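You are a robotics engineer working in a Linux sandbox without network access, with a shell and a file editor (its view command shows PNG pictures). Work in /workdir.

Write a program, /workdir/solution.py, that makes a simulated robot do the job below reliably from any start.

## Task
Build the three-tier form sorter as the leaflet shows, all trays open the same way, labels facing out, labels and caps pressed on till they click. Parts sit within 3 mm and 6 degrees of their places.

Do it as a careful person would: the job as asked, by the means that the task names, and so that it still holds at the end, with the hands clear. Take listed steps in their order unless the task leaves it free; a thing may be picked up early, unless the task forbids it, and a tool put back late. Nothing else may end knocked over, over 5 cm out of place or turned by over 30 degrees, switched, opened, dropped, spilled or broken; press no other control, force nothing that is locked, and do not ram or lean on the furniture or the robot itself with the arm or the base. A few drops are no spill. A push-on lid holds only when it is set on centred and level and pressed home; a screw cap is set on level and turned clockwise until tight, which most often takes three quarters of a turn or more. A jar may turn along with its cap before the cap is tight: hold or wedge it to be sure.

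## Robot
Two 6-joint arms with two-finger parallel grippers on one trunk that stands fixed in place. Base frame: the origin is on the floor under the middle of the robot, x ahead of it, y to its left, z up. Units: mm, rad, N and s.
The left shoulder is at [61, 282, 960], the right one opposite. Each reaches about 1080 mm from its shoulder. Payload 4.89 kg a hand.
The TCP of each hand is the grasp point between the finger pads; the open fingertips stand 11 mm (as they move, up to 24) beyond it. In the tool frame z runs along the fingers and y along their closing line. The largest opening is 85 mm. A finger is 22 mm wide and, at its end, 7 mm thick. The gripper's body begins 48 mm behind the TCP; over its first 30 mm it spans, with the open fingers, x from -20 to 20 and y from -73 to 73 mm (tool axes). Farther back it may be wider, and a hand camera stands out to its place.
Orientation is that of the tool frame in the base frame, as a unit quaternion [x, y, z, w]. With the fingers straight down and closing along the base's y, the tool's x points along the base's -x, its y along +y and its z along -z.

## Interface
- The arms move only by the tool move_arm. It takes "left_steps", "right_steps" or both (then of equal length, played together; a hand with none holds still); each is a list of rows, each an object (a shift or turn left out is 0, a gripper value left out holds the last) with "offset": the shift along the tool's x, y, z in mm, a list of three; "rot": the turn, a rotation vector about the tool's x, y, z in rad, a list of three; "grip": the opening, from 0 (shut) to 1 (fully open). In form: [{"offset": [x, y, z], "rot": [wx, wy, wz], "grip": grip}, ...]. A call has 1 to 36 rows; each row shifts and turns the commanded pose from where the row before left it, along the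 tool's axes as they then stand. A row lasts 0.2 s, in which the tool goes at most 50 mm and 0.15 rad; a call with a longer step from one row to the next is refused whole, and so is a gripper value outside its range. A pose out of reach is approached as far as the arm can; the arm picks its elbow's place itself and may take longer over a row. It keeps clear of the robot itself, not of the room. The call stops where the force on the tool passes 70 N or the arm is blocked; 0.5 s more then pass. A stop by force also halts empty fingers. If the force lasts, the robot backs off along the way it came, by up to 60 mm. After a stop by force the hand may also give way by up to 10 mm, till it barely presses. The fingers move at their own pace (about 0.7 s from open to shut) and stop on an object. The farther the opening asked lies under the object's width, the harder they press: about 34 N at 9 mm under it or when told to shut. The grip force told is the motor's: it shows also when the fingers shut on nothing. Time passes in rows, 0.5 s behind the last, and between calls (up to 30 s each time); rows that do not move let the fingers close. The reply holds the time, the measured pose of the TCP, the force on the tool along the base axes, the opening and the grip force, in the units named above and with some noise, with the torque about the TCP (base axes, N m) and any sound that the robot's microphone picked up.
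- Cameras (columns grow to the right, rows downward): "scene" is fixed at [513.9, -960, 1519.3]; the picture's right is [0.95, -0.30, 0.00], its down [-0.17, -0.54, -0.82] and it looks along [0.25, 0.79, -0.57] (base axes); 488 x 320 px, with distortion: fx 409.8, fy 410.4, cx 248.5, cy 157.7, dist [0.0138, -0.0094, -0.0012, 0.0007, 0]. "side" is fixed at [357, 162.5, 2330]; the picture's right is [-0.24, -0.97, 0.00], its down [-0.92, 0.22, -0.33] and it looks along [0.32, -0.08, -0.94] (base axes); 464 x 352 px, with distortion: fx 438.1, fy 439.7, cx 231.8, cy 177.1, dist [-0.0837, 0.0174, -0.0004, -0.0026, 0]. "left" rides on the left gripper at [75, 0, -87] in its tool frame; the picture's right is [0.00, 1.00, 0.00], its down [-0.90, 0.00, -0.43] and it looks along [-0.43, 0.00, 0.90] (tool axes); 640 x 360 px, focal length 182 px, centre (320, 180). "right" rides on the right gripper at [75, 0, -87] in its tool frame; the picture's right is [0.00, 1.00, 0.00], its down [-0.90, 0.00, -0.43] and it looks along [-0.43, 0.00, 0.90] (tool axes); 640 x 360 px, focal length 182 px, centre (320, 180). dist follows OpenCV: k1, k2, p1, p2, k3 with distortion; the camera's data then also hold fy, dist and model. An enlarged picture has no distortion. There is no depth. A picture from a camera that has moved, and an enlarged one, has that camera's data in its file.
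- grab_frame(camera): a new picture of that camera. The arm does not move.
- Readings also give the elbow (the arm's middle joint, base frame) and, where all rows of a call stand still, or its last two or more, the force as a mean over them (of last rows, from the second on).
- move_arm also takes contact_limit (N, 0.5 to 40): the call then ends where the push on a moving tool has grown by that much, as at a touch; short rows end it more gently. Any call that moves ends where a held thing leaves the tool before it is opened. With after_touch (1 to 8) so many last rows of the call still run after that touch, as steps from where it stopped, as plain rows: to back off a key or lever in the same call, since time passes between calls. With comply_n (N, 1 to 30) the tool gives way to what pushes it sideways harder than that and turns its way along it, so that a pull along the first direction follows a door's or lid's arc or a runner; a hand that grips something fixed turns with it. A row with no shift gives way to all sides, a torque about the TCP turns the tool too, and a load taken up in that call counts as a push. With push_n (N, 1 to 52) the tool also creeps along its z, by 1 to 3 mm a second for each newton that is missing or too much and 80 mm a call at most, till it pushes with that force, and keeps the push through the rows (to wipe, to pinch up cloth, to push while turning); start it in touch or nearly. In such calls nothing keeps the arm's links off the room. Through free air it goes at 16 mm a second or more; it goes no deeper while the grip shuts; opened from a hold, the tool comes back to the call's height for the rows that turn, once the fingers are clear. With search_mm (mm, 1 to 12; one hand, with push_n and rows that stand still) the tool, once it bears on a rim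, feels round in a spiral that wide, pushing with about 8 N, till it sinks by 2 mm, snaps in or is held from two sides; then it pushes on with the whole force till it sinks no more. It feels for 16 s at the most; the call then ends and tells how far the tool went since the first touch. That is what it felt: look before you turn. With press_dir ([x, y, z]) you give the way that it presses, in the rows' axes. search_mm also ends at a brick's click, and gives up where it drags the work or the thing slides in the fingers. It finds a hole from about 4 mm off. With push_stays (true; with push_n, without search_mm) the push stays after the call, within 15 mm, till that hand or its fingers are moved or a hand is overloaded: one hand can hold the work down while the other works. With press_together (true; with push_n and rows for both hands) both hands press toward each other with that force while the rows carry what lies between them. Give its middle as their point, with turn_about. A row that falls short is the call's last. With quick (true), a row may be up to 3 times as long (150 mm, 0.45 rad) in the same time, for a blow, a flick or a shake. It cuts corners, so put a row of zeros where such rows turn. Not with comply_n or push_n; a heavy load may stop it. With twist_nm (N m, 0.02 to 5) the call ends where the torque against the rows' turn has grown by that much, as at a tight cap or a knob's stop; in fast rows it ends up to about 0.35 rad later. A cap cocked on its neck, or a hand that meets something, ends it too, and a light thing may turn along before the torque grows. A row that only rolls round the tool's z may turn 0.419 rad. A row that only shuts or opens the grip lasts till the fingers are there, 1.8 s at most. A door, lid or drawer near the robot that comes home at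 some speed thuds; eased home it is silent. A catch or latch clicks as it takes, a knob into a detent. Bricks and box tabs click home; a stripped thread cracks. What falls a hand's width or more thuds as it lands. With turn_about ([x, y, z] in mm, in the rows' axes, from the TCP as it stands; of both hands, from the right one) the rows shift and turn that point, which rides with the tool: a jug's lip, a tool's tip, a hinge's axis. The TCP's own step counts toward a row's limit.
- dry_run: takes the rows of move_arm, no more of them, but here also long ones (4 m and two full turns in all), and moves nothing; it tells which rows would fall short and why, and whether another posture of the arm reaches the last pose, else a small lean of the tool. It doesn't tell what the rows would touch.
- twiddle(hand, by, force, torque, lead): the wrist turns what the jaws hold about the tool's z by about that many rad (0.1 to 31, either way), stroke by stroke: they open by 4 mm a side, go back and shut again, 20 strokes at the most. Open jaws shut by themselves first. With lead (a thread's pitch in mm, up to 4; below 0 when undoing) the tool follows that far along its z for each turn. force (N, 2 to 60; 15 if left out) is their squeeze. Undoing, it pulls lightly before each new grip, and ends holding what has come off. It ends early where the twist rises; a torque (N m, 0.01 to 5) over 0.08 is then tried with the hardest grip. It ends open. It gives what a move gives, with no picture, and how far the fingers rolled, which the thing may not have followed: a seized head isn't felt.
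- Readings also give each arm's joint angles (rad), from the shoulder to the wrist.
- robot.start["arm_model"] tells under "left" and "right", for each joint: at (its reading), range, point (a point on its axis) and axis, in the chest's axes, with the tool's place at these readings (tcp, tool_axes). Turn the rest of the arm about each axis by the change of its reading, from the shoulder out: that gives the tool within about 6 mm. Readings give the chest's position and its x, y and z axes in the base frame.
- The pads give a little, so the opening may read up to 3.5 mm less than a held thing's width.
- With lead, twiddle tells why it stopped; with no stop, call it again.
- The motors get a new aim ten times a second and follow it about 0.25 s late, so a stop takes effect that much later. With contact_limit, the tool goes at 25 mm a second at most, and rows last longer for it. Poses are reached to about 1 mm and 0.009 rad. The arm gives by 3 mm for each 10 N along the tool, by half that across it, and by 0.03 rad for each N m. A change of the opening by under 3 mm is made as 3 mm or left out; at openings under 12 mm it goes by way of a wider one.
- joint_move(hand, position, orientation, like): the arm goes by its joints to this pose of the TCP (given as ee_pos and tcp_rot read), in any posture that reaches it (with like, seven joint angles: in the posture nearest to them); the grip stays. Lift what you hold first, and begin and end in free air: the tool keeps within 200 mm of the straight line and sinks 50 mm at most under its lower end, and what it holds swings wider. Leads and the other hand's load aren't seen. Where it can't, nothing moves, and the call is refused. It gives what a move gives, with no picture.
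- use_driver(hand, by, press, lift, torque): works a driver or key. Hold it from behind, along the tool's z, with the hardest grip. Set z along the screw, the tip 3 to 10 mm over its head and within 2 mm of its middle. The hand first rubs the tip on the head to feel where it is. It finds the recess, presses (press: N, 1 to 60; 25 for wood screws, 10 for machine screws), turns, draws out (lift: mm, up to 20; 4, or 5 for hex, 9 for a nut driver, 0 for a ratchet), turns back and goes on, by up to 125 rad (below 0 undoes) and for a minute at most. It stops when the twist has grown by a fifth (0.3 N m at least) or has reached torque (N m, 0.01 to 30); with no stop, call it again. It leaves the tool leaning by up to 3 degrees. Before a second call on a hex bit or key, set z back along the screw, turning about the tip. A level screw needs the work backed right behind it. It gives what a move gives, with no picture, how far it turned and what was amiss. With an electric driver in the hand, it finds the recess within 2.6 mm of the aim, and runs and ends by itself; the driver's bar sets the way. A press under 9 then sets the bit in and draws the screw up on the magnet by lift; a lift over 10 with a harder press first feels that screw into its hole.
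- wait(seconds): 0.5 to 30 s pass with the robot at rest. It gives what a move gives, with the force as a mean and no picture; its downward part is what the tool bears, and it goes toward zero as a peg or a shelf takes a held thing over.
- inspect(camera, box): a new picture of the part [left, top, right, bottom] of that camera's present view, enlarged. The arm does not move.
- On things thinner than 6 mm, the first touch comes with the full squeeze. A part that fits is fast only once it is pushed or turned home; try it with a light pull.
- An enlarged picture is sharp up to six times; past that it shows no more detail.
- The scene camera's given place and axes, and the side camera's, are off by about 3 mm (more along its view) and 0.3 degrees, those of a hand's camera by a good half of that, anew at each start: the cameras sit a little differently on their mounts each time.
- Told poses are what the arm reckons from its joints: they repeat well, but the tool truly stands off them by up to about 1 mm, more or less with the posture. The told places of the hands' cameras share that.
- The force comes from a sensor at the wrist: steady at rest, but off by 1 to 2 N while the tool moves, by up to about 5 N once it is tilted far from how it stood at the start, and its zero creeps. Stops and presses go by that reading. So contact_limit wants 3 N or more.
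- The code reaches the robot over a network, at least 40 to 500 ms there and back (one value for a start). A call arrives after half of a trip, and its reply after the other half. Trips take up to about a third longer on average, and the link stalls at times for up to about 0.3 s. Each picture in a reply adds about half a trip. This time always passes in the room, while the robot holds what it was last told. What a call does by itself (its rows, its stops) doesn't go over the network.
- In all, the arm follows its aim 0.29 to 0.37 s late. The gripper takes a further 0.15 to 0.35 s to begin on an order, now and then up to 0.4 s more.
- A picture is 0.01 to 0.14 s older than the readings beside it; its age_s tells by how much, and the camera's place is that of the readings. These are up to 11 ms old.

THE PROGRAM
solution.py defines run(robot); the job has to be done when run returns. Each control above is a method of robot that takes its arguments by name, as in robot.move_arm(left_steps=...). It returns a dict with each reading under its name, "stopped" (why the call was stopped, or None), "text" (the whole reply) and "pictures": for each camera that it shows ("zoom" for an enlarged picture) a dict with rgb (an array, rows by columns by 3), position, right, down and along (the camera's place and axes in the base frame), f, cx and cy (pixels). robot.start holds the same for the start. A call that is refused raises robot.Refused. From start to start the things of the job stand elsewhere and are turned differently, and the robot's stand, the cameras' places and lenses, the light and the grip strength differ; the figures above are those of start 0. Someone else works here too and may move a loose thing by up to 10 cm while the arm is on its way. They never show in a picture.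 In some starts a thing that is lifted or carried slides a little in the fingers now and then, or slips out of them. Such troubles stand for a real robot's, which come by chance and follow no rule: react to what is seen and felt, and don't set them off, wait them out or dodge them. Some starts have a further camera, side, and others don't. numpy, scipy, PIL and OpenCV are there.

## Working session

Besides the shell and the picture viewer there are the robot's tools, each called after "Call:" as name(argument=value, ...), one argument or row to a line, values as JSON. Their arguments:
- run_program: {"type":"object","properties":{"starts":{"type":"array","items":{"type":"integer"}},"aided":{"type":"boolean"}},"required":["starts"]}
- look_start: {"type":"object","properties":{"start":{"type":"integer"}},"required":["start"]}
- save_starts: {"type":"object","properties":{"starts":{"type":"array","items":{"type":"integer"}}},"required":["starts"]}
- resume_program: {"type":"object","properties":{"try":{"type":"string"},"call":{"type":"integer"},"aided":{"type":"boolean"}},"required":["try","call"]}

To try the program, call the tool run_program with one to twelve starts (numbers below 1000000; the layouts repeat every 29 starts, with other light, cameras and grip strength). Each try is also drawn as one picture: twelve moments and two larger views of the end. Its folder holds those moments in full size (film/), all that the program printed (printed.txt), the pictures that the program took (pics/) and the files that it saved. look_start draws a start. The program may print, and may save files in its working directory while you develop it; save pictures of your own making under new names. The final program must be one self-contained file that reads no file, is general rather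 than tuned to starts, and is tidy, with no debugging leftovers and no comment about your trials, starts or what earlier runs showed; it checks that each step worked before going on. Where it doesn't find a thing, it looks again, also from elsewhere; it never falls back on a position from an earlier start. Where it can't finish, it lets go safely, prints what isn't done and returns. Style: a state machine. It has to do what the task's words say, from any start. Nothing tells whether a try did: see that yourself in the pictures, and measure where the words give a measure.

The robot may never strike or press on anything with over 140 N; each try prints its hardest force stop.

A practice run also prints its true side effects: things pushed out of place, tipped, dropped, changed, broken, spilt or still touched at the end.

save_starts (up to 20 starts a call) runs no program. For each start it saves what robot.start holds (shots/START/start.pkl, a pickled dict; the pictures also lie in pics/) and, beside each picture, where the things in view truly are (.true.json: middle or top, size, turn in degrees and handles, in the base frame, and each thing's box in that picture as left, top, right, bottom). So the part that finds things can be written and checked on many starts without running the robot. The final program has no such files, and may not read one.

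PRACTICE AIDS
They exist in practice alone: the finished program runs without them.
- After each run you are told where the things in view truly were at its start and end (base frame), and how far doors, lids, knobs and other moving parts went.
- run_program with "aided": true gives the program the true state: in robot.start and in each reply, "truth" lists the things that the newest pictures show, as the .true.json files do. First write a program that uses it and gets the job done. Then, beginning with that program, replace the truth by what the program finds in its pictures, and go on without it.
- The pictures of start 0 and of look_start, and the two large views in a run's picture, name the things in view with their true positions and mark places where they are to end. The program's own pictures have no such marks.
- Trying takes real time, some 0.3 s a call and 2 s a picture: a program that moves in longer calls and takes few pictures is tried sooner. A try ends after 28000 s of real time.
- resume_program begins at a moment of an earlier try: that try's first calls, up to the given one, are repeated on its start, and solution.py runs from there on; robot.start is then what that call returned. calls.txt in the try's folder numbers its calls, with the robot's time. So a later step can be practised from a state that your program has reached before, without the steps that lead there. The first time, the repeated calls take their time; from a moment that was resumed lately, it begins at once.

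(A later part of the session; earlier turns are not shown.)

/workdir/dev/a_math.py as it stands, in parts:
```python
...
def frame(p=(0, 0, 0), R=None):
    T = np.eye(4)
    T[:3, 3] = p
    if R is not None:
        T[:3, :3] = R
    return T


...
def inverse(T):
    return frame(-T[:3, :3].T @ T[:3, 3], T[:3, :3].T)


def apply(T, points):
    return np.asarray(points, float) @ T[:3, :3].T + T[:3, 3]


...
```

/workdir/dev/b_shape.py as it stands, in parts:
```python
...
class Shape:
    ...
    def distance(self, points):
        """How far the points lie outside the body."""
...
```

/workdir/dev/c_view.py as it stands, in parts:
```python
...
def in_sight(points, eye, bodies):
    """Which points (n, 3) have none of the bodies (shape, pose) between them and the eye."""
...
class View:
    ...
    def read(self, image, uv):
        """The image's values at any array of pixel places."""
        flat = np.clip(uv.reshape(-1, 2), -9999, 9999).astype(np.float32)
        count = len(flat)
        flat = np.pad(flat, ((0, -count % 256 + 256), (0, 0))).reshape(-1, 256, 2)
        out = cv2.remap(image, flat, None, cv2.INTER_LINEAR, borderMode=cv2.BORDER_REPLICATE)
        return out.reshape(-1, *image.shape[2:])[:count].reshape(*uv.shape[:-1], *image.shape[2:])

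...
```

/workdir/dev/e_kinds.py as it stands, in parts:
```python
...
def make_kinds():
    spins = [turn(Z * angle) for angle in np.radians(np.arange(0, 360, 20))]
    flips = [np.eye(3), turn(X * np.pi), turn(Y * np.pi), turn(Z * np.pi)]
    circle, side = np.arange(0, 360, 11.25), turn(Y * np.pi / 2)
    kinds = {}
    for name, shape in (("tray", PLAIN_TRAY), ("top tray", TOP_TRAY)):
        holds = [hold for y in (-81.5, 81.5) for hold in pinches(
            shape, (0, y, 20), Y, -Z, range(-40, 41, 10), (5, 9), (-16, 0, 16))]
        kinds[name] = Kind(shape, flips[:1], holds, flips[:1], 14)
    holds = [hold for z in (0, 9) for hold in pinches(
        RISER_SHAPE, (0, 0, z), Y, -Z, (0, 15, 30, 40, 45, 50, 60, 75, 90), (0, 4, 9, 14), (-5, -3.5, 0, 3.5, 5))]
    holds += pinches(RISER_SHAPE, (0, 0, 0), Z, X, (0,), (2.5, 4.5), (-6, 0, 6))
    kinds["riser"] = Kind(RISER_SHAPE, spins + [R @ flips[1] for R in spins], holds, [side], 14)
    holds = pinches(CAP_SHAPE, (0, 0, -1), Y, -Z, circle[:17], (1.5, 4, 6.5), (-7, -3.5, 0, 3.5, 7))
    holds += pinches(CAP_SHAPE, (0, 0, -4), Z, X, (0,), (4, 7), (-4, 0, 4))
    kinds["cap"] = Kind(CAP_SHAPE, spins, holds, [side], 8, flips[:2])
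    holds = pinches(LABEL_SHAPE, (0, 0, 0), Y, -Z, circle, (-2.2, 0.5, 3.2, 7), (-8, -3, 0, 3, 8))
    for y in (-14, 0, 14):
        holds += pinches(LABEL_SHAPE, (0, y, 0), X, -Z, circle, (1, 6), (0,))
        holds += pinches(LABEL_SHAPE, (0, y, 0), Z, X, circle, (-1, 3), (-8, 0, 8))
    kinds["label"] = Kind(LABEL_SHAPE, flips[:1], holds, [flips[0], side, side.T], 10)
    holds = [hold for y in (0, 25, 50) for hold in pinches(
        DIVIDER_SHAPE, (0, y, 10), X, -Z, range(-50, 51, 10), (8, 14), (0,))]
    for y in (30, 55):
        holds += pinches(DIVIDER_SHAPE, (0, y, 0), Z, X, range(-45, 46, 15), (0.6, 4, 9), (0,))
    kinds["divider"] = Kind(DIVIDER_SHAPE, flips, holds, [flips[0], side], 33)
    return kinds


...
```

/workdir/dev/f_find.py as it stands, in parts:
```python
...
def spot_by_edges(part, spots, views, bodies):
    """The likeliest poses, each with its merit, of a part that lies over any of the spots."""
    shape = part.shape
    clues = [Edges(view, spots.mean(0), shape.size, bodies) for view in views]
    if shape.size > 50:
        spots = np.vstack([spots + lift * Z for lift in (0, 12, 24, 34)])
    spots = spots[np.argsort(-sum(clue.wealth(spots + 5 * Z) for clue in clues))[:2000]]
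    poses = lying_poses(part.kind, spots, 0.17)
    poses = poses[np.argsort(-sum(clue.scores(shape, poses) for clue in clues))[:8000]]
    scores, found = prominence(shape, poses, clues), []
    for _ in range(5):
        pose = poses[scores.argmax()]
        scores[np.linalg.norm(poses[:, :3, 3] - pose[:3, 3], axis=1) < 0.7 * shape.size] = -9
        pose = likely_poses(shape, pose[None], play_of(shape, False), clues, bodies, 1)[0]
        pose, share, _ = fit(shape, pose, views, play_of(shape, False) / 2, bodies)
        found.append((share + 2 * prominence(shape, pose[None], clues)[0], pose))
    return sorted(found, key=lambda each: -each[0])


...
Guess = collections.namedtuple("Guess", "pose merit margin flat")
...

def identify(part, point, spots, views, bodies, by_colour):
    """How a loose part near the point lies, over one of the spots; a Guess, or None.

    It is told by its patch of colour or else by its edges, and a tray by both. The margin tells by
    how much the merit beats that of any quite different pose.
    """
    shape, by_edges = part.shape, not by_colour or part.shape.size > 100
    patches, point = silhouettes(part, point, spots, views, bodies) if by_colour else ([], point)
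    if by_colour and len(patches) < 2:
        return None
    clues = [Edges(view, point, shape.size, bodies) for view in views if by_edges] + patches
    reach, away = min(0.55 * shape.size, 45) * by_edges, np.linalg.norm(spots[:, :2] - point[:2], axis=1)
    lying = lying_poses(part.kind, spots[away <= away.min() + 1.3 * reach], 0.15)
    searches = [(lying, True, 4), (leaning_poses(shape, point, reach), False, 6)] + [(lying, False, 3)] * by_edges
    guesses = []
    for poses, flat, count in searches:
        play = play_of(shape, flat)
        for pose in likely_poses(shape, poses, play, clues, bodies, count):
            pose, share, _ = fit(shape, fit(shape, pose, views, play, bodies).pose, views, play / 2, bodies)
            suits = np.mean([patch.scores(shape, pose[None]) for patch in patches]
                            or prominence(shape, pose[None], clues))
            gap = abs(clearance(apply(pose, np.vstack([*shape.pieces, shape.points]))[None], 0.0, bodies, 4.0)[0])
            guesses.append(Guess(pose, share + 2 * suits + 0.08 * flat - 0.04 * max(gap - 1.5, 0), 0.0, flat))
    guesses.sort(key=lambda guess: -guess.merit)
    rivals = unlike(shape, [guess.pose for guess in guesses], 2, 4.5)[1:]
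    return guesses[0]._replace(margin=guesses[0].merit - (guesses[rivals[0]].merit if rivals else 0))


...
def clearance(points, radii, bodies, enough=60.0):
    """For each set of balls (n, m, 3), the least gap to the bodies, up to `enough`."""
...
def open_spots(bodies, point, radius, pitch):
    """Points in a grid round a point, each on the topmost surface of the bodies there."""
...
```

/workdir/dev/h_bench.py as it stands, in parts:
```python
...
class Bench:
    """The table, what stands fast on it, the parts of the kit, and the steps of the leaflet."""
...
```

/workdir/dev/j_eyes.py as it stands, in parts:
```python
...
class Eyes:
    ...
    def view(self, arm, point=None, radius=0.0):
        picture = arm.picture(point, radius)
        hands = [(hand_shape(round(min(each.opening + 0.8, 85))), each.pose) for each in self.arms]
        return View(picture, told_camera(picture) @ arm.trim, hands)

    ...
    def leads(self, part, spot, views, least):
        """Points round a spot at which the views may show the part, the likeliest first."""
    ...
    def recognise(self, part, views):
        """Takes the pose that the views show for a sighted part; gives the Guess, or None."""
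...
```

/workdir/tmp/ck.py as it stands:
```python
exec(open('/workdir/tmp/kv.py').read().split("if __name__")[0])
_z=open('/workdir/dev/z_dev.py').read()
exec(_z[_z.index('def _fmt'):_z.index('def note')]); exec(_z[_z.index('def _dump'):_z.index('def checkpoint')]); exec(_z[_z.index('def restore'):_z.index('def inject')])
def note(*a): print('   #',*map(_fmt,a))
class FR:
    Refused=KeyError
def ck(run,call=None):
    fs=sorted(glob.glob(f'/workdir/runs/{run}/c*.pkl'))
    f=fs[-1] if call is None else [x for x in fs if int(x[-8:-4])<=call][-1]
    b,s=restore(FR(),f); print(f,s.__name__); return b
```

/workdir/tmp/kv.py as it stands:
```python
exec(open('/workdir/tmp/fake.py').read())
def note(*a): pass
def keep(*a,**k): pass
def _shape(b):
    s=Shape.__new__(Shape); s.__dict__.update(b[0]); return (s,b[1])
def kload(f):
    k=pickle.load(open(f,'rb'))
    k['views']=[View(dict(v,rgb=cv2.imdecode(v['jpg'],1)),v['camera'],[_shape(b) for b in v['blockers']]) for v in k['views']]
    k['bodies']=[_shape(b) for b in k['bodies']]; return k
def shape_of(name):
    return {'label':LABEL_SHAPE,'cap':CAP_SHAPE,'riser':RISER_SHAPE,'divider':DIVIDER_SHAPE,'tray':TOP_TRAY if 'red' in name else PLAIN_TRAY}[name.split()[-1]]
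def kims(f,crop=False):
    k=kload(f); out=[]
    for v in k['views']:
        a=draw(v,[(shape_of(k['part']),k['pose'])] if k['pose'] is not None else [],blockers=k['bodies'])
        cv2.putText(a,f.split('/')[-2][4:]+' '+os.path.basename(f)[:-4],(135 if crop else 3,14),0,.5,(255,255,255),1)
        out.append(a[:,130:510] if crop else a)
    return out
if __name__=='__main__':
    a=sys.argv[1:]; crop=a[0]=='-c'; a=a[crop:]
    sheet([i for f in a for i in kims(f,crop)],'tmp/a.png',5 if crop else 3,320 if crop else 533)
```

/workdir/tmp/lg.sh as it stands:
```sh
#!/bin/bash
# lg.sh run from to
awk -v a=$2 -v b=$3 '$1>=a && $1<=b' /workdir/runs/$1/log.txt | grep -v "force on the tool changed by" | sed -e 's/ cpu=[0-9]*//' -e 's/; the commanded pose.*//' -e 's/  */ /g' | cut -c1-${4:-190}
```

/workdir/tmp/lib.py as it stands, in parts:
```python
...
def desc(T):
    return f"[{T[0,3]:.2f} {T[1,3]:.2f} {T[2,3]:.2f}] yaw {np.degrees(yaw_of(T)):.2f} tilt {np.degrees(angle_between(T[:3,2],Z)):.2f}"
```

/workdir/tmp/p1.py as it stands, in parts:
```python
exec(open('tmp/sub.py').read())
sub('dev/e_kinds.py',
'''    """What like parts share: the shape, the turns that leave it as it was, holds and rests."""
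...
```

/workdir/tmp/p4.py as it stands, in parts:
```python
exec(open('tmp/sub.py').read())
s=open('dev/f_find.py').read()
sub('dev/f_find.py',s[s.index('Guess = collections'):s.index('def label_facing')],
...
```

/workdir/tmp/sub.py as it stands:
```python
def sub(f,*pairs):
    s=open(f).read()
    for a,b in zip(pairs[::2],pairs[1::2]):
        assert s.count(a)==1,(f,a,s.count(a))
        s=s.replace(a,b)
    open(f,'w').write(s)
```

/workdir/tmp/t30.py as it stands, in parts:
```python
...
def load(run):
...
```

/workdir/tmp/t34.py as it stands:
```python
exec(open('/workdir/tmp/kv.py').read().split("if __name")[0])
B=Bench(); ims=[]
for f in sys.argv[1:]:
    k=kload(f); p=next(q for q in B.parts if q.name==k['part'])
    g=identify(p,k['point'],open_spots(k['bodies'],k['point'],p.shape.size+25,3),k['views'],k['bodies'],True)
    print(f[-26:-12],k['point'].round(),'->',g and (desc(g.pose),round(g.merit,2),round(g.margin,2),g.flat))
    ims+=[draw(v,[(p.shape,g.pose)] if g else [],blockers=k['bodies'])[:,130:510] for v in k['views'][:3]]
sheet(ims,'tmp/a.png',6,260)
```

View /workdir/tmp/a.png

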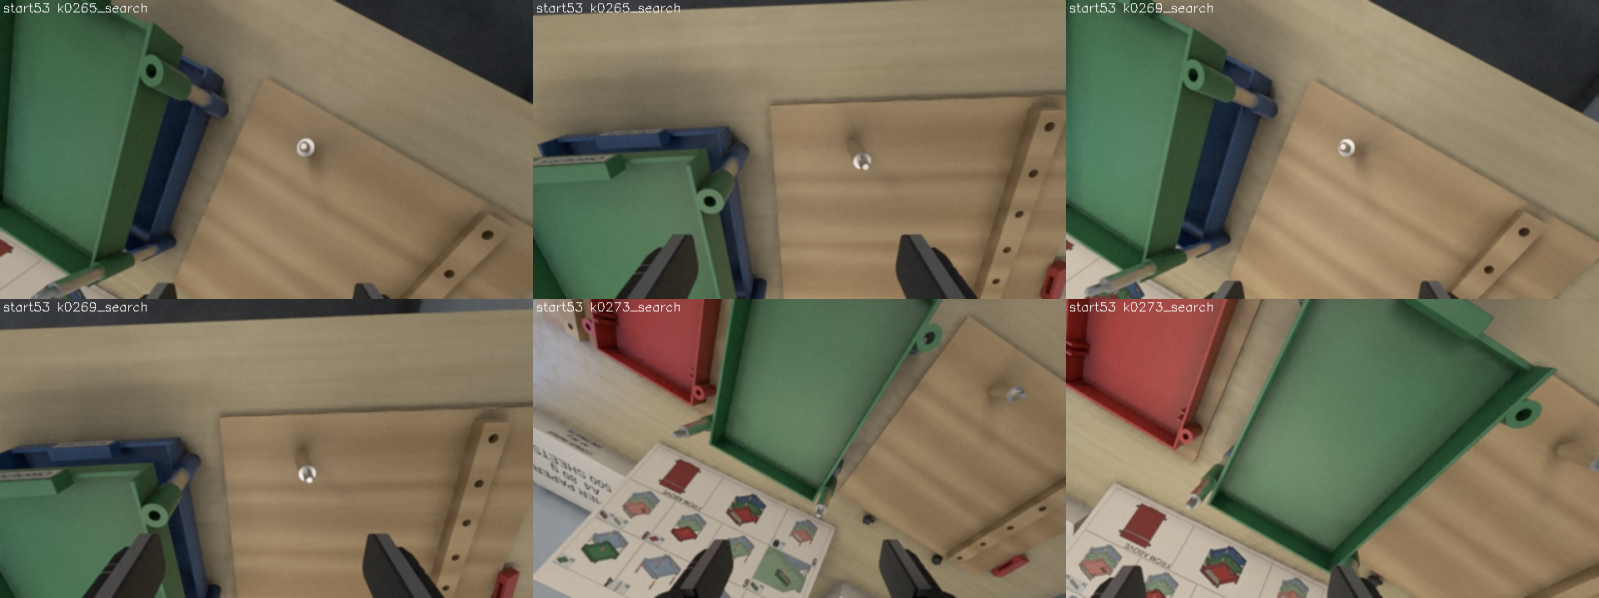

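```bash
cd /workdir && python3 - <<'E'
exec(open('tmp/sub.py').read())
sub('dev/e_kinds.py','''holds, [side], 14)''','''holds, [side], 14, flips[:1])''')
sub('dev/f_find.py','''    spots = spots[np.argsort(-sum(clue.wealth(spots + 5 * Z) for clue in clues))[:2000]]
''','''    heights = [5] + [1.6 * perch[2, 3] for perch in part.kind.perches]
    wealth = np.max([sum(clue.wealth(spots + height * Z) for clue in clues) for height in heights], 0)
    spots = spots[np.argsort(-wealth)[:2000]]
''')
E
cat > tmp/t39.py <<'E'
exec(open('/workdir/tmp/ck.py').read())
run=sys.argv[1]
for c in map(int,sys.argv[2:]):
    b=ck(run,c); k=kload(f'runs/{run}/k{c:04d}_search.pkl'); p=b.part
    pts=b.eyes.leads(p,k['spot'],k['views'],1.0); print(k['spot'].round(),np.round(pts))
    if pts: p.pose=frame(pts[0]); b.eyes.recognise(p,k['views'])
E
python3 tmp/t39.py 029_start53 265 269 $(ls runs/029_start53/k*search* | sed -n '17p;18p;33p;34p' | sed 's/.*k0*\([0-9]*\)_.*/\1/'); tmp/lg.sh 029_start57 560 790 170 | grep -v "at home\|== choose\|shoved\|refit .* tray\|plan cap inf" | head -90
```

```text
/workdir/runs/029_start53/c0260.pkl search
   # by edges 2.06 [714.5 255.2 782.0] 1.07 [855.5 145.7 747.2] 0.73 [786.5 141.2 746.8]
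[719. 204. 756.] [[714. 255. 782.]
 [855. 146. 747.]]
   # recognised riser <714.5 253.5 782.0 x[ 0.82 -0.57 -0.  ] z[-0. -0.  1.]> 2.07 1.11 True False
/workdir/runs/029_start53/c0260.pkl search
   # by edges 1.25 [720.8 257.9 784.7] 0.79 [709.4 147.7 750.1] 0.34 [661.5 350.0 745.2]
[707. 221. 756.] [[721. 258. 785.]]
   # recognised riser <714.4 255.4 782.0 x[ 0.99  0.16 -0.  ] z[-0.  0.  1.]> 1.86 1.05 True False
/workdir/runs/029_start53/c0348.pkl search
   # by edges 2.10 [714.8 255.0 781.9] 0.98 [819.0 139.9 745.6] 0.88 [590.6 192.2 739.8]
[719. 204. 756.] [[715. 255. 782.]]
   # recognised riser <715.0 254.4 782.0 x[ 0.94 -0.35 -0.  ] z[ 0. -0.  1.]> 2.10 0.72 True False
/workdir/runs/029_start53/c0348.pkl search
   # by edges 1.30 [722.4 257.5 781.8] 1.07 [822.9 140.2 746.0] 1.00 [786.1 138.9 745.9]
[708. 220. 756.] [[722. 258. 782.]
 [823. 140. 746.]]
   # recognised riser <715.7 255.3 782.0 x[ 1.   -0.03 -0.  ] z[0. 0. 1.]> 1.67 0.62 True False
/workdir/runs/029_start53/c0422.pkl search
   # by edges 1.57 [712.4 253.4 782.4] 1.16 [591.8 191.9 744.3] 1.01 [591.8 174.6 739.8]
[719. 204. 756.] [[712. 253. 782.]
 [592. 192. 744.]
 [592. 175. 740.]]
   # recognised riser <714.7 254.2 782.0 x[ 0.97 -0.23 -0.  ] z[ 0. -0.  1.]> 1.93 0.86 True False
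/workdir/runs/029_start53/c0422.pkl search
   # by edges 2.04 [711.8 252.3 783.4] 1.12 [591.9 201.2 741.0] 0.63 [601.6 327.5 763.2]
[708. 220. 756.] [[712. 252. 783.]
 [592. 201. 741.]]
   # recognised riser <711.9 252.5 782.8 x[ 0.83  0.54 -0.14] z[0.12 0.08 0.99]> 2.13 0.97 True False
 560 refit cap [-0.1 -0.2 -0.1] [0.001 -0.001 0.015] 0.73 94 1.00
 563 gripped False [-0.4 0.2 0.5] [-0.0 -0.0 0.004] 17.90 [-0.7 -0.5 2.7]
 564 == carry t=1188
 566 in hand cap [-0.1 -0.1 -0.6] [0.001 -0.026 0.001] 0.52 0.52 88
 566 == line_up t=1195
 569 in hand cap [-0.2 -0.1 -0.8] [-0.002 -0.015 0.003] 0.59 0.59 88
 569 == insert t=1197
 570 over [0.1 -1.2 11.3] [0.003 0.001 -0.006] [0.7 0.4 -1.0]
 571 down True [-0.4 -0.5 1.0] [0.003 0.001 -0.006] [1.0 -0.2 0.2]
 573 == check t=1203
 574 refit cap [-0.4 -0.0 1.5] [-0.004 -0.004 0.001] 0.70 81 1.00
 574 == press t=1203
 577 touch left True [-0.0 0.3 1.1] [0.5 0.0 1.6]
 578 pushed 18 [0.5 0.0 0.7] [-0.8 0.5 17.8] False None
 579 reply {'heard': 'snap'}
 579 pushed 30 [0.3 0.2 -0.2] [-2.1 1.2 28.3] True None
 581 == tick t=1216
 581 == search t=1216
 608 unrecognised cap [901.7 500.6 756.0] None
 618 recognised cap <985.2 136.5 755.7 x[ 0.99 -0.13 -0.01] z[0.01 0.01 1. ]> 1.59 0.25 True False
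 618 fishing cap
 618 SETBACK no way is found to take the front right cap on the red tray 
 618 == recover t=1265
 623 == examine t=1302
 630 recognised cap <987.7 132.3 749.4 x[-0. -0. -1.] z[ 1. 0.07 -0. ]> 2.46 0.14 True False
 630 fishing cap
 630 SETBACK no way is found to take the front right cap on the red tray 
 630 == recover t=1318
 634 == examine t=1348
 636 == search t=1354
 667 unrecognised cap [976.5 148.8 767.3] 1.22
 677 recognised cap <772.7 121.0 755.3 x[0.98 0.17 0.02] z[-0.02 0.01 1. ]> 1.83 0.09 True True
 678 fishing cap
 678 SETBACK no way is found to take the front right cap on the red tray 
 678 == recover t=1427
 682 == examine t=1434
 689 unrecognised cap [772.7 121.0 755.3] None
 689 == search t=1450
 719 unrecognised cap [983.2 143.3 763.4] 0.96
 719 sighting cap 2 [962.3 152.2 760.0]
 719 sighting cap 1 [902.3 134.1 757.2]
 725 unrecognised cap [1001.2 102.0 781.1] None
 725 sighting cap 2 [946.5 135.3 763.9]
 725 sighting cap 1 [970.5 155.6 776.8]
 731 recognised cap <957.2 135.1 745.9 x[ 0.16 -0.2 -0.97] z[-0.6 0.76 -0.26]> 1.52 1.44 False True
 733 unrecognised cap [957.2 135.1 745.9] 1.30
 733 sighting cap 1 [901.9 132.0 752.1]
 733 sighting cap 1 [962.1 154.5 758.9]
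 739 unrecognised cap [818.0 128.1 754.3] 1.30
 739 sighting cap 2 [778.0 133.9 762.3]
 739 sighting cap 2 [880.4 131.9 757.4]
 749 unrecognised cap [780.1 134.4 759.0] 1.13
 749 sighting cap 1 [852.4 130.5 758.2]
 761 recognised cap <690.9 -186.1 749.0 x[ 0. -0. -1.] z[ 0.77 -0.64 0. ]> 2.67 0.63 True False
 761 plan cap 4.08 2.20 6.28 2.55
 761 fishing cap 1.85
 761 move front right cap on the red tray right 4.08 18.00 True <701.8 -195.1 767.5 x[-0.43 0.35 0.83] z[-0.64 0.53 -0.56]> <802.1 -51.7 935.0 x[1. 0.06 0. ] z[0. 0. 1.]>
 761 == fetch t=1564
 763 refit cap [0.2 -0.0 -0.0] [-0.0 -0.0 0.012] 0.02 96 0.00
 763 SETBACK the cap is not where it was 
 763 == recover t=1569
 767 == examine t=1577
 774 unrecognised cap [690.9 -186.1 749.0] 0.70
 774 sighting cap 2 [676.8 -124.8 748.3]
 774 == examine t=1591
 780 recognised cap <675.4 -125.7 749.0 x[-0. -0. -1.] z[-0.95 -0.31 0. ]> 2.55 0.48 True False
 780 plan cap 1.94 9.42 inf 1.59
 780 move front right cap on the red tray right 1.94 18.00 False <676.4 -125.4 769.4 x[-0.95 -0.31 0. ] z[-0. -0. -1.]> <799.5 -209.7 757.0 x[-0. 0. -1.] z[-0.9 0.44 0. ]
 780 == fetch t=1601
 782 refit cap [-0.5 0.4 0.0] [0.0 -0.001 0.025] 0.65 93 1.00
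 785 gripped False [-0.2 -0.7 -0.6] [-0.001 0.005 -0.005] 17.70 [-0.5 0.5 -0.1]
 786 == carry t=1623
 788 in hand cap [0.4 -0.0 -0.1] [-0.001 -0.007 -0.003] 0.54 0.54 88
 788 == set_down t=1626
 790 laid True [0.2 -0.1 -0.4] [0.003 0.001 -0.003] [-0.4 1.2 -1.0]
```

```bash
cd /workdir && tmp/lg.sh 029_start57 455 545 150 | grep "recog\|sighting\|move\|SETB\|== search"; tmp/lg.sh 029_start57 0 455 150 | grep "cap" | grep "recog\|stock\|sighting cap [2-9]"; python3 tmp/t34.py runs/029_start57/k0{618,630,677,731,739}_examine.pkl runs/029_start36/k0482_examine.pkl
```

```text
 463 SETBACK the right arm fell short: stopped in row 11 (right hand): the held thing left the tool
 469 == search t=967
 481 unrecognised cap [996.6 -32.4 774.3] 1.19
 481 sighting cap 2 [977.6 -49.4 764.0]
 481 sighting cap 1 [990.3 -34.9 749.7]
 481 sighting cap 1 [930.8 -39.3 760.5]
 487 recognised cap <905.0 -184.4 757.0 x[ 0. -0. -1.] z[ 0.87 -0.49 0. ]> 2.55 0.62 True False
 487 move rear right cap on the red tray right 1.94 18.00 False <904.1 -183.9 777.4 x[ 0.87 -0.49 0. ] z[ 0. -0. -1.]> <799.5 -209.7 757.0 x[-0. 0. -1
 505 recognised cap <799.8 -208.3 757.0 x[ 0. -0. -1.] z[-0.89 0.45 -0. ]> 2.58 0.64 True False
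 505 move rear right cap on the red tray right 3.93 18.00 True <787.1 -201.9 775.5 x[ 0.5 -0.25 0.83] z[ 0.74 -0.37 -0.56]> <981.5 -38.9 935.0 x[1. 0.
 528 == search t=1103
 539 recognised cap <1014.7 295.8 749.0 x[-0. -0. -1.] z[ 0.14 0.99 -0. ]> 2.42 0.34 True False
 539 sighting cap 1 [1055.8 213.0 748.7]
 539 move front left cap on the red tray left 4.08 18.00 False <1007.3 299.3 770.5 x[ 0.14 0.99 -0. ] z[ 0.34 -0.05 -0.94]> <764.3 314.1 757.0 x[-0. -
 22 stock cap <905.5 -331.2 770.9 x[ 1. 0.08 -0. ] z[ 0. -0. 1.]> 0.26 402 0.10
 22 stock cap <954.4 -323.9 771.2 x[ 1. 0.08 -0. ] z[ 0. -0. 1.]> 0.89 393 1.00
 30 stock cap <855.5 434.8 770.9 x[1. 0.07 0. ] z[-0. 0. 1.]> 0.24 423 0.06
 30 stock cap <901.8 437.2 770.9 x[1. 0.07 0. ] z[-0. 0. 1.]> 0.23 391 0.05
 30 sighting cap 2 [1065.8 400.3 747.9]
 397 recognised cap <1065.2 401.7 749.0 x[-0. 0. -1.] z[-0.27 0.96 0. ]> 2.56 2.56 True False
 413 recognised cap <762.8 342.8 757.0 x[ 0. -0. -1.] z[-0.32 0.95 -0. ]> 2.51 0.47 True False
 431 recognised cap <764.2 313.7 757.0 x[-0. -0. -1.] z[-0.83 -0.56 0. ]> 2.54 0.42 True False
_start57/k0618 [985. 142. 764.] -> ('[986.13 132.82 749.36] yaw -74.68 tilt 90.74', np.float64(1.8), np.float64(0.21), True)
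_start57/k0630 [985. 137. 756.] -> ('[987.64 132.34 749.43] yaw 173.12 tilt 90.24', np.float64(2.44), np.float64(0.13), True)Traceback (most recent call last):
  File "/workdir/tmp/t34.py", line 4, in <module>
    k=kload(f); p=next(q for q in B.parts if q.name==k['part'])
  File "<string>", line 7, in kload
FileNotFoundError: [Errno 2] No such file or directory: 'runs/029_start57/k0677_examine.pkl'
```

View /workdir/tmp/a.png

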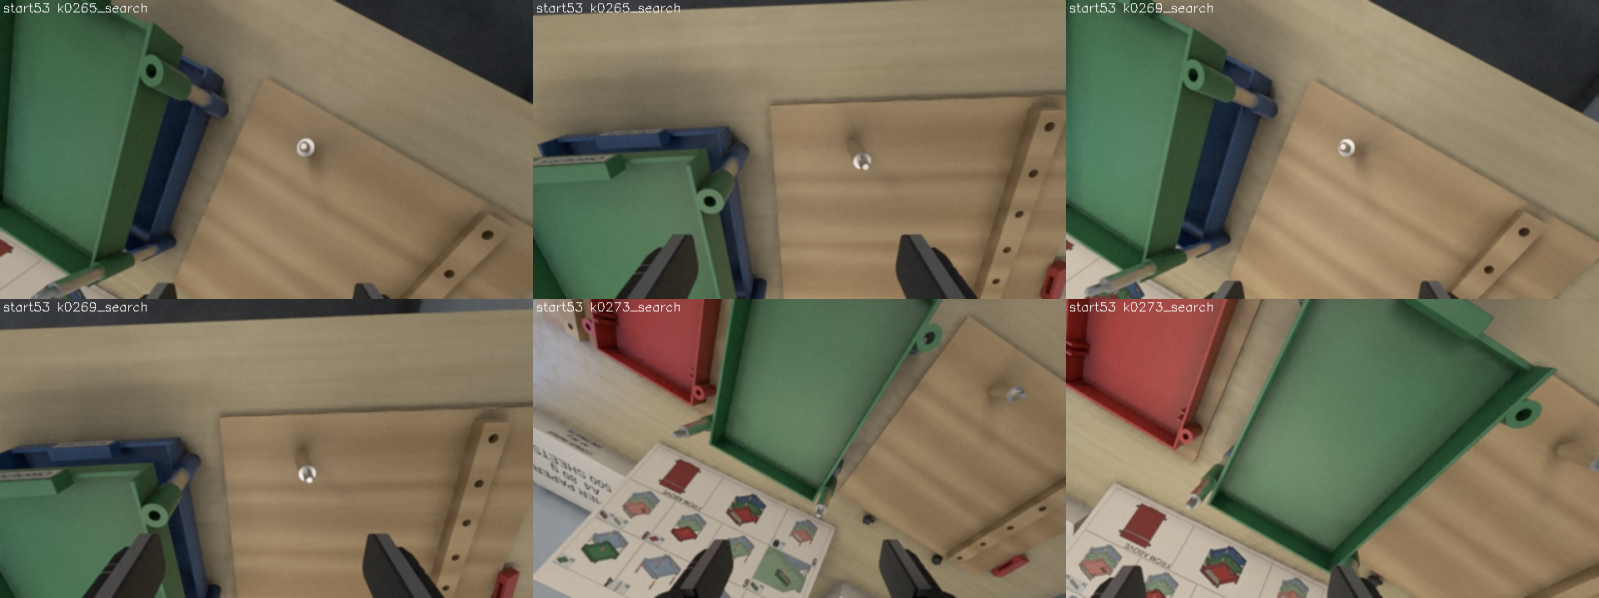

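```bash
cd /workdir && python3 tmp/t34.py runs/029_start57/k0{630,678,731}_examine.pkl runs/029_start36/k0482_examine.pkl;  tmp/lg.sh 029_start36 440 520 150 | grep "recog\|sighting\|move\|SETB\|== search"
```

```text
_start57/k0630 [985. 137. 756.] -> ('[987.64 132.34 749.43] yaw 173.12 tilt 90.24', np.float64(2.44), np.float64(0.13), True)
_start57/k0678 [773. 121. 755.] -> ('[772.25 121.19 749.15] yaw 156.53 tilt 106.57', np.float64(1.37), np.float64(0.11), False)
 440 SETBACK the right arm fell short: stopped in row 11 (right hand): the held thing left the tool
 446 == search t=844
 457 recognised cap <950.0 -85.0 753.2 x[-0.5 -0.27 -0.82] z[-0.72 -0.39 0.57]> 2.15 0.03 False True
 458 move rear right cap on the red tray right 2.91 18.00 True <880.7 -403.3 793.8 x[ 0.51 -0.77 0.38] z[ 0.21 -0.32 -0.92]> <935.2 -96.2 935.0 x[1. 0
 482 SETBACK no way is found to take the front left cap on the red tray 
 488 == search t=923
 499 recognised cap <913.5 -232.2 755.0 x[ 1. -0.01 0. ] z[ 0. 0. -1.]> 2.74 0.81 True False
 499 move front left cap on the red tray right 4.30 18.00 False <901.5 -232.1 775.8 x[-0.92 0.01 -0.38] z[ 0.38 -0. -0.92]> <774.7 -267.9 757.0 x[ 0. 
 517 recognised cap <773.3 -266.4 757.0 x[-0. -0. -1.] z[ 0.85 0.52 -0. ]> 2.61 0.56 True False
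 517 move front left cap on the red tray right 1.97 18.00 False <772.5 -266.9 777.4 x[ 0.85 0.52 -0. ] z[-0. -0. -1.]> <774.7 -267.9 757.0 x[-0. -0. -Traceback (most recent call last):
  File "/workdir/tmp/t34.py", line 4, in <module>
    k=kload(f); p=next(q for q in B.parts if q.name==k['part'])
  File "<string>", line 7, in kload
FileNotFoundError: [Errno 2] No such file or directory: 'runs/029_start57/k0731_examine.pkl'
```

View /workdir/tmp/a.png

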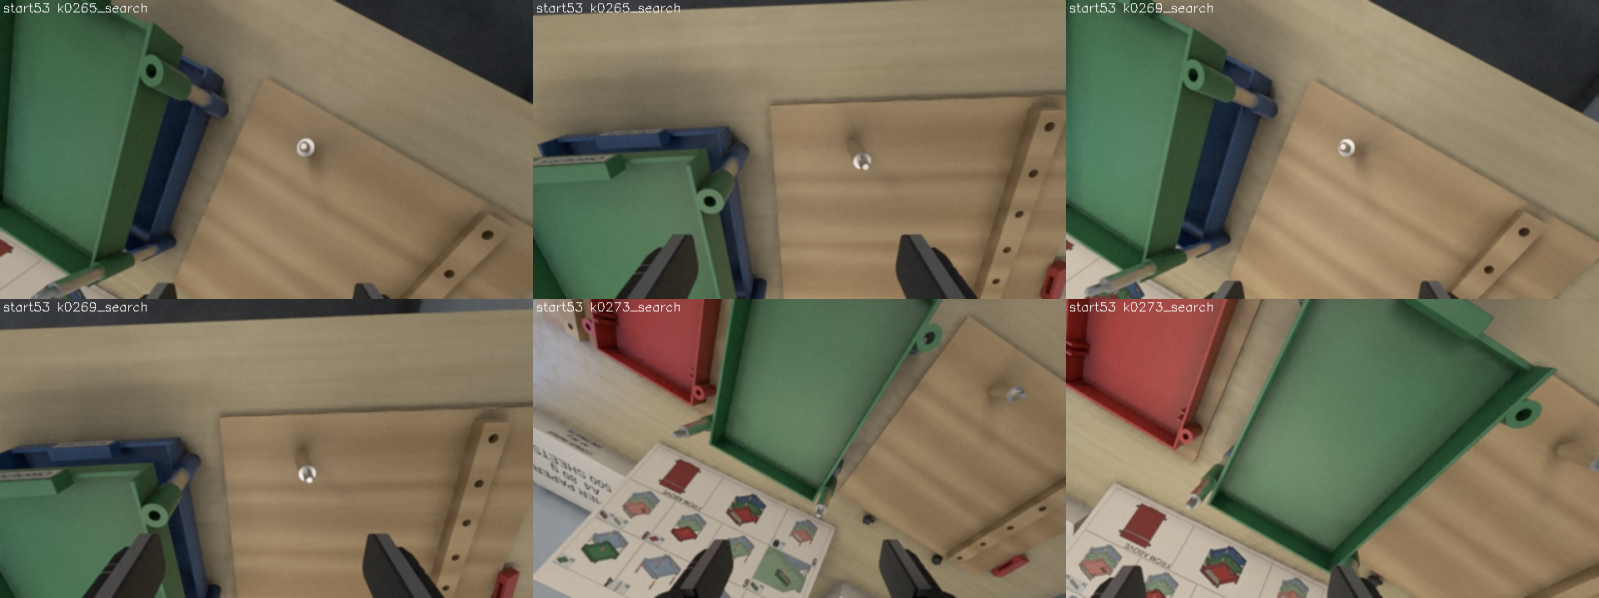

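```bash
cd /workdir && python3 tmp/t34.py runs/029_start57/k0{630,678,733}_examine.pkl runs/029_start36/k0458_examine.pkl
```

```text
_start57/k0630 [985. 137. 756.] -> ('[987.64 132.34 749.43] yaw 173.12 tilt 90.24', np.float64(2.44), np.float64(0.13), True)
_start57/k0678 [773. 121. 755.] -> ('[772.25 121.19 749.15] yaw 156.53 tilt 106.57', np.float64(1.37), np.float64(0.11), False)
_start57/k0733 [957. 135. 746.] -> ('[955.91 134.07 747.64] yaw 43.04 tilt 89.79', np.float64(1.73), np.float64(0.14), True)
_start36/k0458 [950. -85. 753.] -> ('[954.73 -82.18 749.20] yaw 42.62 tilt 89.54', np.float64(2.13), np.float64(0.02), True)
```

View /workdir/tmp/a.png

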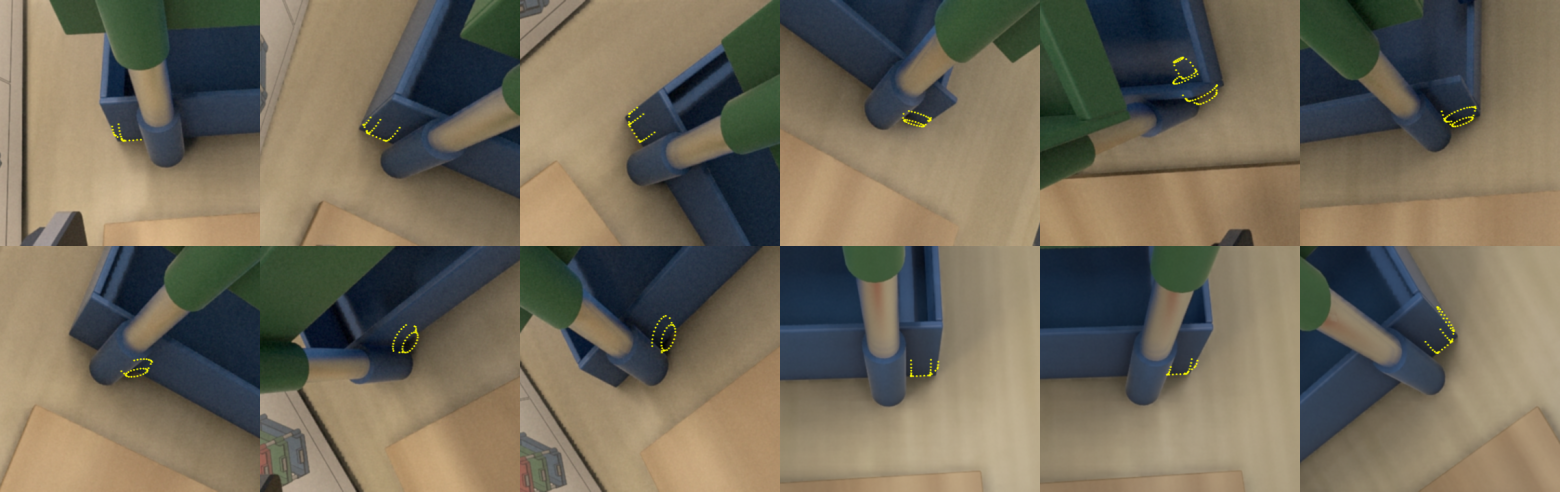

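```bash
cd /workdir && cat > tmp/t40.py <<'E'
exec(open('/workdir/tmp/kv.py').read().split("if __name")[0])
R=[]
for f in sorted(glob.glob('runs/02[2579]_start*/k*_examine.pkl')):
    k=pickle.load(open(f,'rb'))
    if len(k['views'])<2 or k['pose'] is None: continue
    B=[_shape(b) for b in k['bodies']]; s=shape_of(k['part']); P=apply(k['pose'],s.points)
    vis=np.mean([in_sight(P,v['camera'][:3,3],B).mean() for v in k['views']]); sunk=(clearance(P[:,None],0.,B,2.)<-.7).mean()
    R.append((round(vis,2),round(sunk,2),f[5:-12],k['part'],k['pose'][:3,3].round()))
print(len(R))
for r in sorted(R,key=lambda r:r[0])[:26]: print(*r)
print(); 
for r in sorted(R,key=lambda r:-r[1])[:20]: 
    if r[0]>.6: print(*r)
E
python3 tmp/t40.py
```

```text
547
0.21 0.12 029_start57/k0630 cap [988. 132. 749.]
0.25 0.35 029_start57/k0733 cap [957. 135. 746.]
0.26 0.15 029_start36/k0458 cap [950. -85. 753.]
0.28 0.15 027_start52/k0455 cap [943.  25. 749.]
0.37 0.52 029_start53/k0626 riser [ 944. -204.  755.]
0.38 0.21 027_start43/k0679 cap [706.  77. 749.]
0.39 0.21 027_start43/k0690 cap [706.  77. 749.]
0.39 0.52 029_start53/k0591 riser [ 941. -163.  750.]
0.39 0.52 029_start53/k0597 riser [ 942. -177.  754.]
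0.4 0.13 029_start57/k0618 cap [985. 137. 756.]
0.41 0.04 029_start53/k0541 riser [929. 104. 822.]
0.48 0.52 027_start47/k0913 divider [865. 477. 747.]
0.5 0.2 025_start45/k0418 riser [865. 398. 759.]
0.5 0.5 029_start53/k0497 riser [887. 539. 751.]
0.5 0.5 029_start53/k0579 riser [728. 456. 748.]
0.5 0.5 029_start53/k0615 riser [ 833. -301.  767.]
0.51 0.06 029_start57/k0678 cap [773. 121. 755.]
0.53 0.17 027_start43/k0761 cap [711.  89. 755.]
0.55 0.08 029_start57/k0689 cap [773. 121. 755.]
0.58 0.23 027_start39/k0519 cap [933.  87. 755.]
0.58 0.41 027_start47/k0445 divider [771. 418. 758.]
0.58 0.41 027_start47/k0714 divider [ 853. -390.  758.]
0.58 0.02 027_start47/k0844 divider [763. 417. 760.]
0.6 0.0 027_start47/k0373 divider [ 809. -421.  768.]
0.6 0.0 027_start47/k0620 divider [ 811. -421.  768.]
0.6 0.06 029_start57/k0725 cap [1001.  102.  781.]

0.64 0.34 027_start47/k0762 divider [758. 418. 762.]
0.61 0.32 029_start57/k0667 cap [976. 149. 767.]
0.62 0.25 029_start57/k0749 cap [780. 134. 759.]
0.76 0.24 027_start47/k0896 divider [788. 480. 763.]
0.76 0.24 027_start47/k0925 divider [819. 481. 764.]
0.68 0.22 027_start43/k0673 cap [890.  96. 753.]
0.78 0.22 027_start47/k0391 divider [ 762. -459.  765.]
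```

```bash
cd /workdir && python3 - <<'E'
exec(open('tmp/sub.py').read())
sub('dev/f_find.py','''            gap = abs(clearance(apply(pose, np.vstack([*shape.pieces, shape.points]))[None], 0.0, bodies, 4.0)[0])
            guesses.append(Guess(pose, share + 2 * suits + 0.08 * flat - 0.04 * max(gap - 1.5, 0), 0.0, flat))
''','''            merit = share + 2 * suits + 0.08 * flat - oddness(shape, pose, views, bodies)
            guesses.append(Guess(pose, merit, 0.0, flat))
''','''def identify(part''','''def oddness(shape, pose, views, bodies):
    """What speaks against a pose: that the shape floats, lies inside other bodies or is hidden by them."""
    points = apply(pose, shape.points)
    gaps = clearance(np.vstack([points, apply(pose, np.vstack(shape.pieces))])[:, None], 0.0, bodies, 4.0)
    sunk = (gaps[:len(points)] < -0.7).mean()
    seen = np.mean([in_sight(points, view.eye, bodies) for view in views])
    return 0.04 * max(abs(gaps.min()) - 1.5, 0) + 2 * max(sunk - 0.08, 0) + 2.5 * max(0.6 - seen, 0)


def identify(part''')
E
python3 tmp/t34.py runs/029_start57/k0{630,678,733}_examine.pkl runs/029_start36/k0458_examine.pkl
cat > tmp/t41.py <<'E'
# regression of identify on recognised parts that were then picked
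exec(open('/workdir/tmp/kv.py').read().split("if __name")[0])
B=Bench(); n=0
for f in sorted(glob.glob(f'runs/{sys.argv[1]}_start*/k*_examine.pkl'))[int(sys.argv[2])::2]:
    k=pickle.load(open(f,'rb'))
    if len(k['views'])<3 or k['pose'] is None or k['part'].split()[-1] not in ('cap','label'): continue
    c=int(f[-16:-12]); L=[l for l in open(os.path.dirname(f)+'/log.txt') if l.startswith(f'{c:4d} recognised '+k['part'])]
    if not L: continue
    old=float(L[0].split('>')[1].split()[0])
    k=kload(f); p=next(q for q in B.parts if q.name==k['part'])
    g=identify(p,k['point'],open_spots(k['bodies'],k['point'],p.shape.size+25,3),k['views'],k['bodies'],True); n+=1
    d=g and p.shape.distance(apply(inverse(g.pose)@k['pose'],p.shape.points)).max()
    if g is None or g.merit<old-.15 or d>2: print(f[5:-12],p.name,old,desc(k['pose']),'->',g and (desc(g.pose),f'{g.merit:.2f} {g.margin:.2f} {d:.1f}'),flush=True)
print(n)
E
(python3 tmp/t41.py 029 0 > tmp/o0.txt & python3 tmp/t41.py 029 1 > tmp/o1.txt; wait; cat tmp/o0.txt tmp/o1.txt)
```

```text
_start57/k0630 [985. 137. 756.] -> ('[984.74 131.98 753.31] yaw -71.14 tilt 108.08', np.float64(1.82), np.float64(0.03), False)
_start57/k0678 [773. 121. 755.] -> ('[772.25 121.19 749.15] yaw 156.53 tilt 106.57', np.float64(1.1), np.float64(0.5), False)
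_start57/k0733 [957. 135. 746.] -> ('[953.73 132.36 747.43] yaw -15.97 tilt 83.27', np.float64(0.94), np.float64(0.08), False)
_start36/k0458 [950. -85. 753.] -> ('[951.49 -82.96 754.40] yaw 16.58 tilt 109.49', np.float64(1.49), np.float64(0.05), False)
029_start36/k0036 blue label 2.61 [1083.83 365.82 745.75] yaw 85.88 tilt 90.00 -> ('[1083.36 366.21 746.07] yaw 116.10 tilt 79.25', '2.22 0.31 2.0')
029_start47/k0036 blue label 2.83 [1011.49 334.44 745.75] yaw 127.74 tilt 90.00 -> ('[1011.48 334.44 745.01] yaw 127.93 tilt 89.06', '2.44 2.44 1.1')
029_start57/k0630 cap 2.46 [987.66 132.31 749.41] yaw -175.76 tilt 90.22 -> ('[984.74 131.98 753.31] yaw -71.14 tilt 108.08', '1.82 0.03 5.2')
57
029_start36/k0183 green label 2.76 [864.35 461.04 749.60] yaw 86.62 tilt 128.40 -> ('[864.35 461.05 749.60] yaw -93.36 tilt 51.64', '2.60 0.36 0.0')
029_start47/k0183 green label 2.21 [721.05 450.67 757.37] yaw 90.31 tilt 10.40 -> ('[721.02 449.69 757.40] yaw 90.00 tilt 2.13', '2.20 0.47 2.5')
029_start53/k0036 blue label 2.75 [1104.54 427.29 745.75] yaw -1.81 tilt 90.00 -> ('[1102.84 427.21 749.82] yaw -177.24 tilt 2.67', '1.98 0.01 6.3')
029_start57/k0618 cap 1.59 [985.21 136.52 755.74] yaw -7.52 tilt 0.70 -> ('[984.95 135.35 759.74] yaw 179.37 tilt 104.28', '1.31 0.01 10.3')
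54
```

```bash
cd /workdir && tmp/lg.sh 029_start57 178 200 150; tmp/lg.sh 029_start47 322 350 150 | grep -v "at home\|shoved\|== choose"
```

```text
 179 in hand green label [3.6 0.3 -1.1] [-0.002 0.083 0.001] 0.71 0.93 95
 179 == line_up t=347
 182 refit green tray [0.2 0.5 0.6] [0.0 -0.005 -0.001] 0.74 656 1.00
 182 in hand green label [4.5 0.4 -0.7] [-0.003 0.091 0.003] 0.61 0.98 94
 185 refit green tray [-0.4 -1.5 -0.9] [-0.001 0.0 -0.004] 0.81 447 1.00
 185 in hand green label [-4.7 -0.4 -19.7] [0.0 0.2 0.0] 0.39 0.76 115
 185 == insert t=354
 186 over [-0.6 -0.1 13.4] [0.004 0.003 0.001] [-0.3 -0.3 1.0]
 187 down False [-0.0 -0.5 -8.0] [0.002 -0.006 -0.0] [0.2 -0.8 0.1]
 188 SETBACK the green label does not go in 
 188 == recover t=360
 189 == carry t=360
 192 in hand green label [4.9 0.4 0.0] [-0.002 0.093 0.003] 0.67 1.00 94
 192 == line_up t=365
 195 refit green tray [0.1 -0.3 0.8] [-0.0 -0.005 -0.0] 0.74 655 1.00
 198 refit green tray [-0.5 -2.1 -0.8] [-0.001 0.0 -0.004] 0.80 445 1.00
 198 in hand green label [3.0 0.3 -0.7] [-0.002 0.078 0.003] 0.48 0.82 226
 198 == insert t=372
 199 over [0.6 0.0 12.8] [-0.003 -0.003 -0.006] [0.1 -0.8 0.4]
 200 reply {'heard': 'snap'}
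 200 down True [-0.3 0.3 0.1] [-0.0 0.011 0.002] [0.1 -0.5 0.4]
 323 recognised red label <661.3 477.1 749.2 x[-0.45 -0.01 0.89] z[0.89 0.02 0.45]> 2.73 0.41 False False
 323 plan red label inf 0.06 inf 2.00
 323 plan red label inf 0.06 inf 2.00
 323 fishing red label 5.75 5.61 7.46
 323 move red label left 5.61 57.60 False <667.4 474.1 767.3 x[-0.77 0.4 0.49] z[-0.44 0.22 -0.87]> None
 323 == fetch t=564
 325 refit red label [-0.2 0.4 -0.1] [0.0 0.0 -0.003] 0.94 97 1.00
 328 gripped False [0.1 -0.3 0.4] [0.01 0.008 -0.004] 19.90 [0.8 -0.2 -0.7]
 330 SETBACK the red label was not gripped as meant 
 330 == recover t=606
 334 refit red tray [-0.6 -0.2 -0.5] [-0.0 -0.0 0.001] 0.71 736 1.00
 334 == examine t=612
 341 recognised red label <633.3 491.9 745.8 x[-0. 0. 1.] z[ 0.46 0.89 -0. ]> 2.93 0.85 True False
 341 plan red label 3.06 11.59 inf 2.19
 341 move red label left 3.06 57.60 False <630.7 487.0 767.0 x[0.43 0.82 0.38] z[ 0.18 0.34 -0.92]> <710.9 309.9 753.8 x[0. 0. 1.] z[-0.87 -0.5 0. ]>
 341 == fetch t=624
 343 refit red label [0.2 0.4 -0.0] [0.0 -0.0 0.001] 0.92 89 1.00
 346 gripped False [-0.5 0.5 -0.0] [0.001 0.003 -0.002] 58.00 [1.4 0.1 0.0]
 347 == carry t=650
 349 in hand red label [0.7 0.5 -0.6] [-0.002 0.006 0.001] 0.96 0.96 97
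 349 == set_down t=656
```

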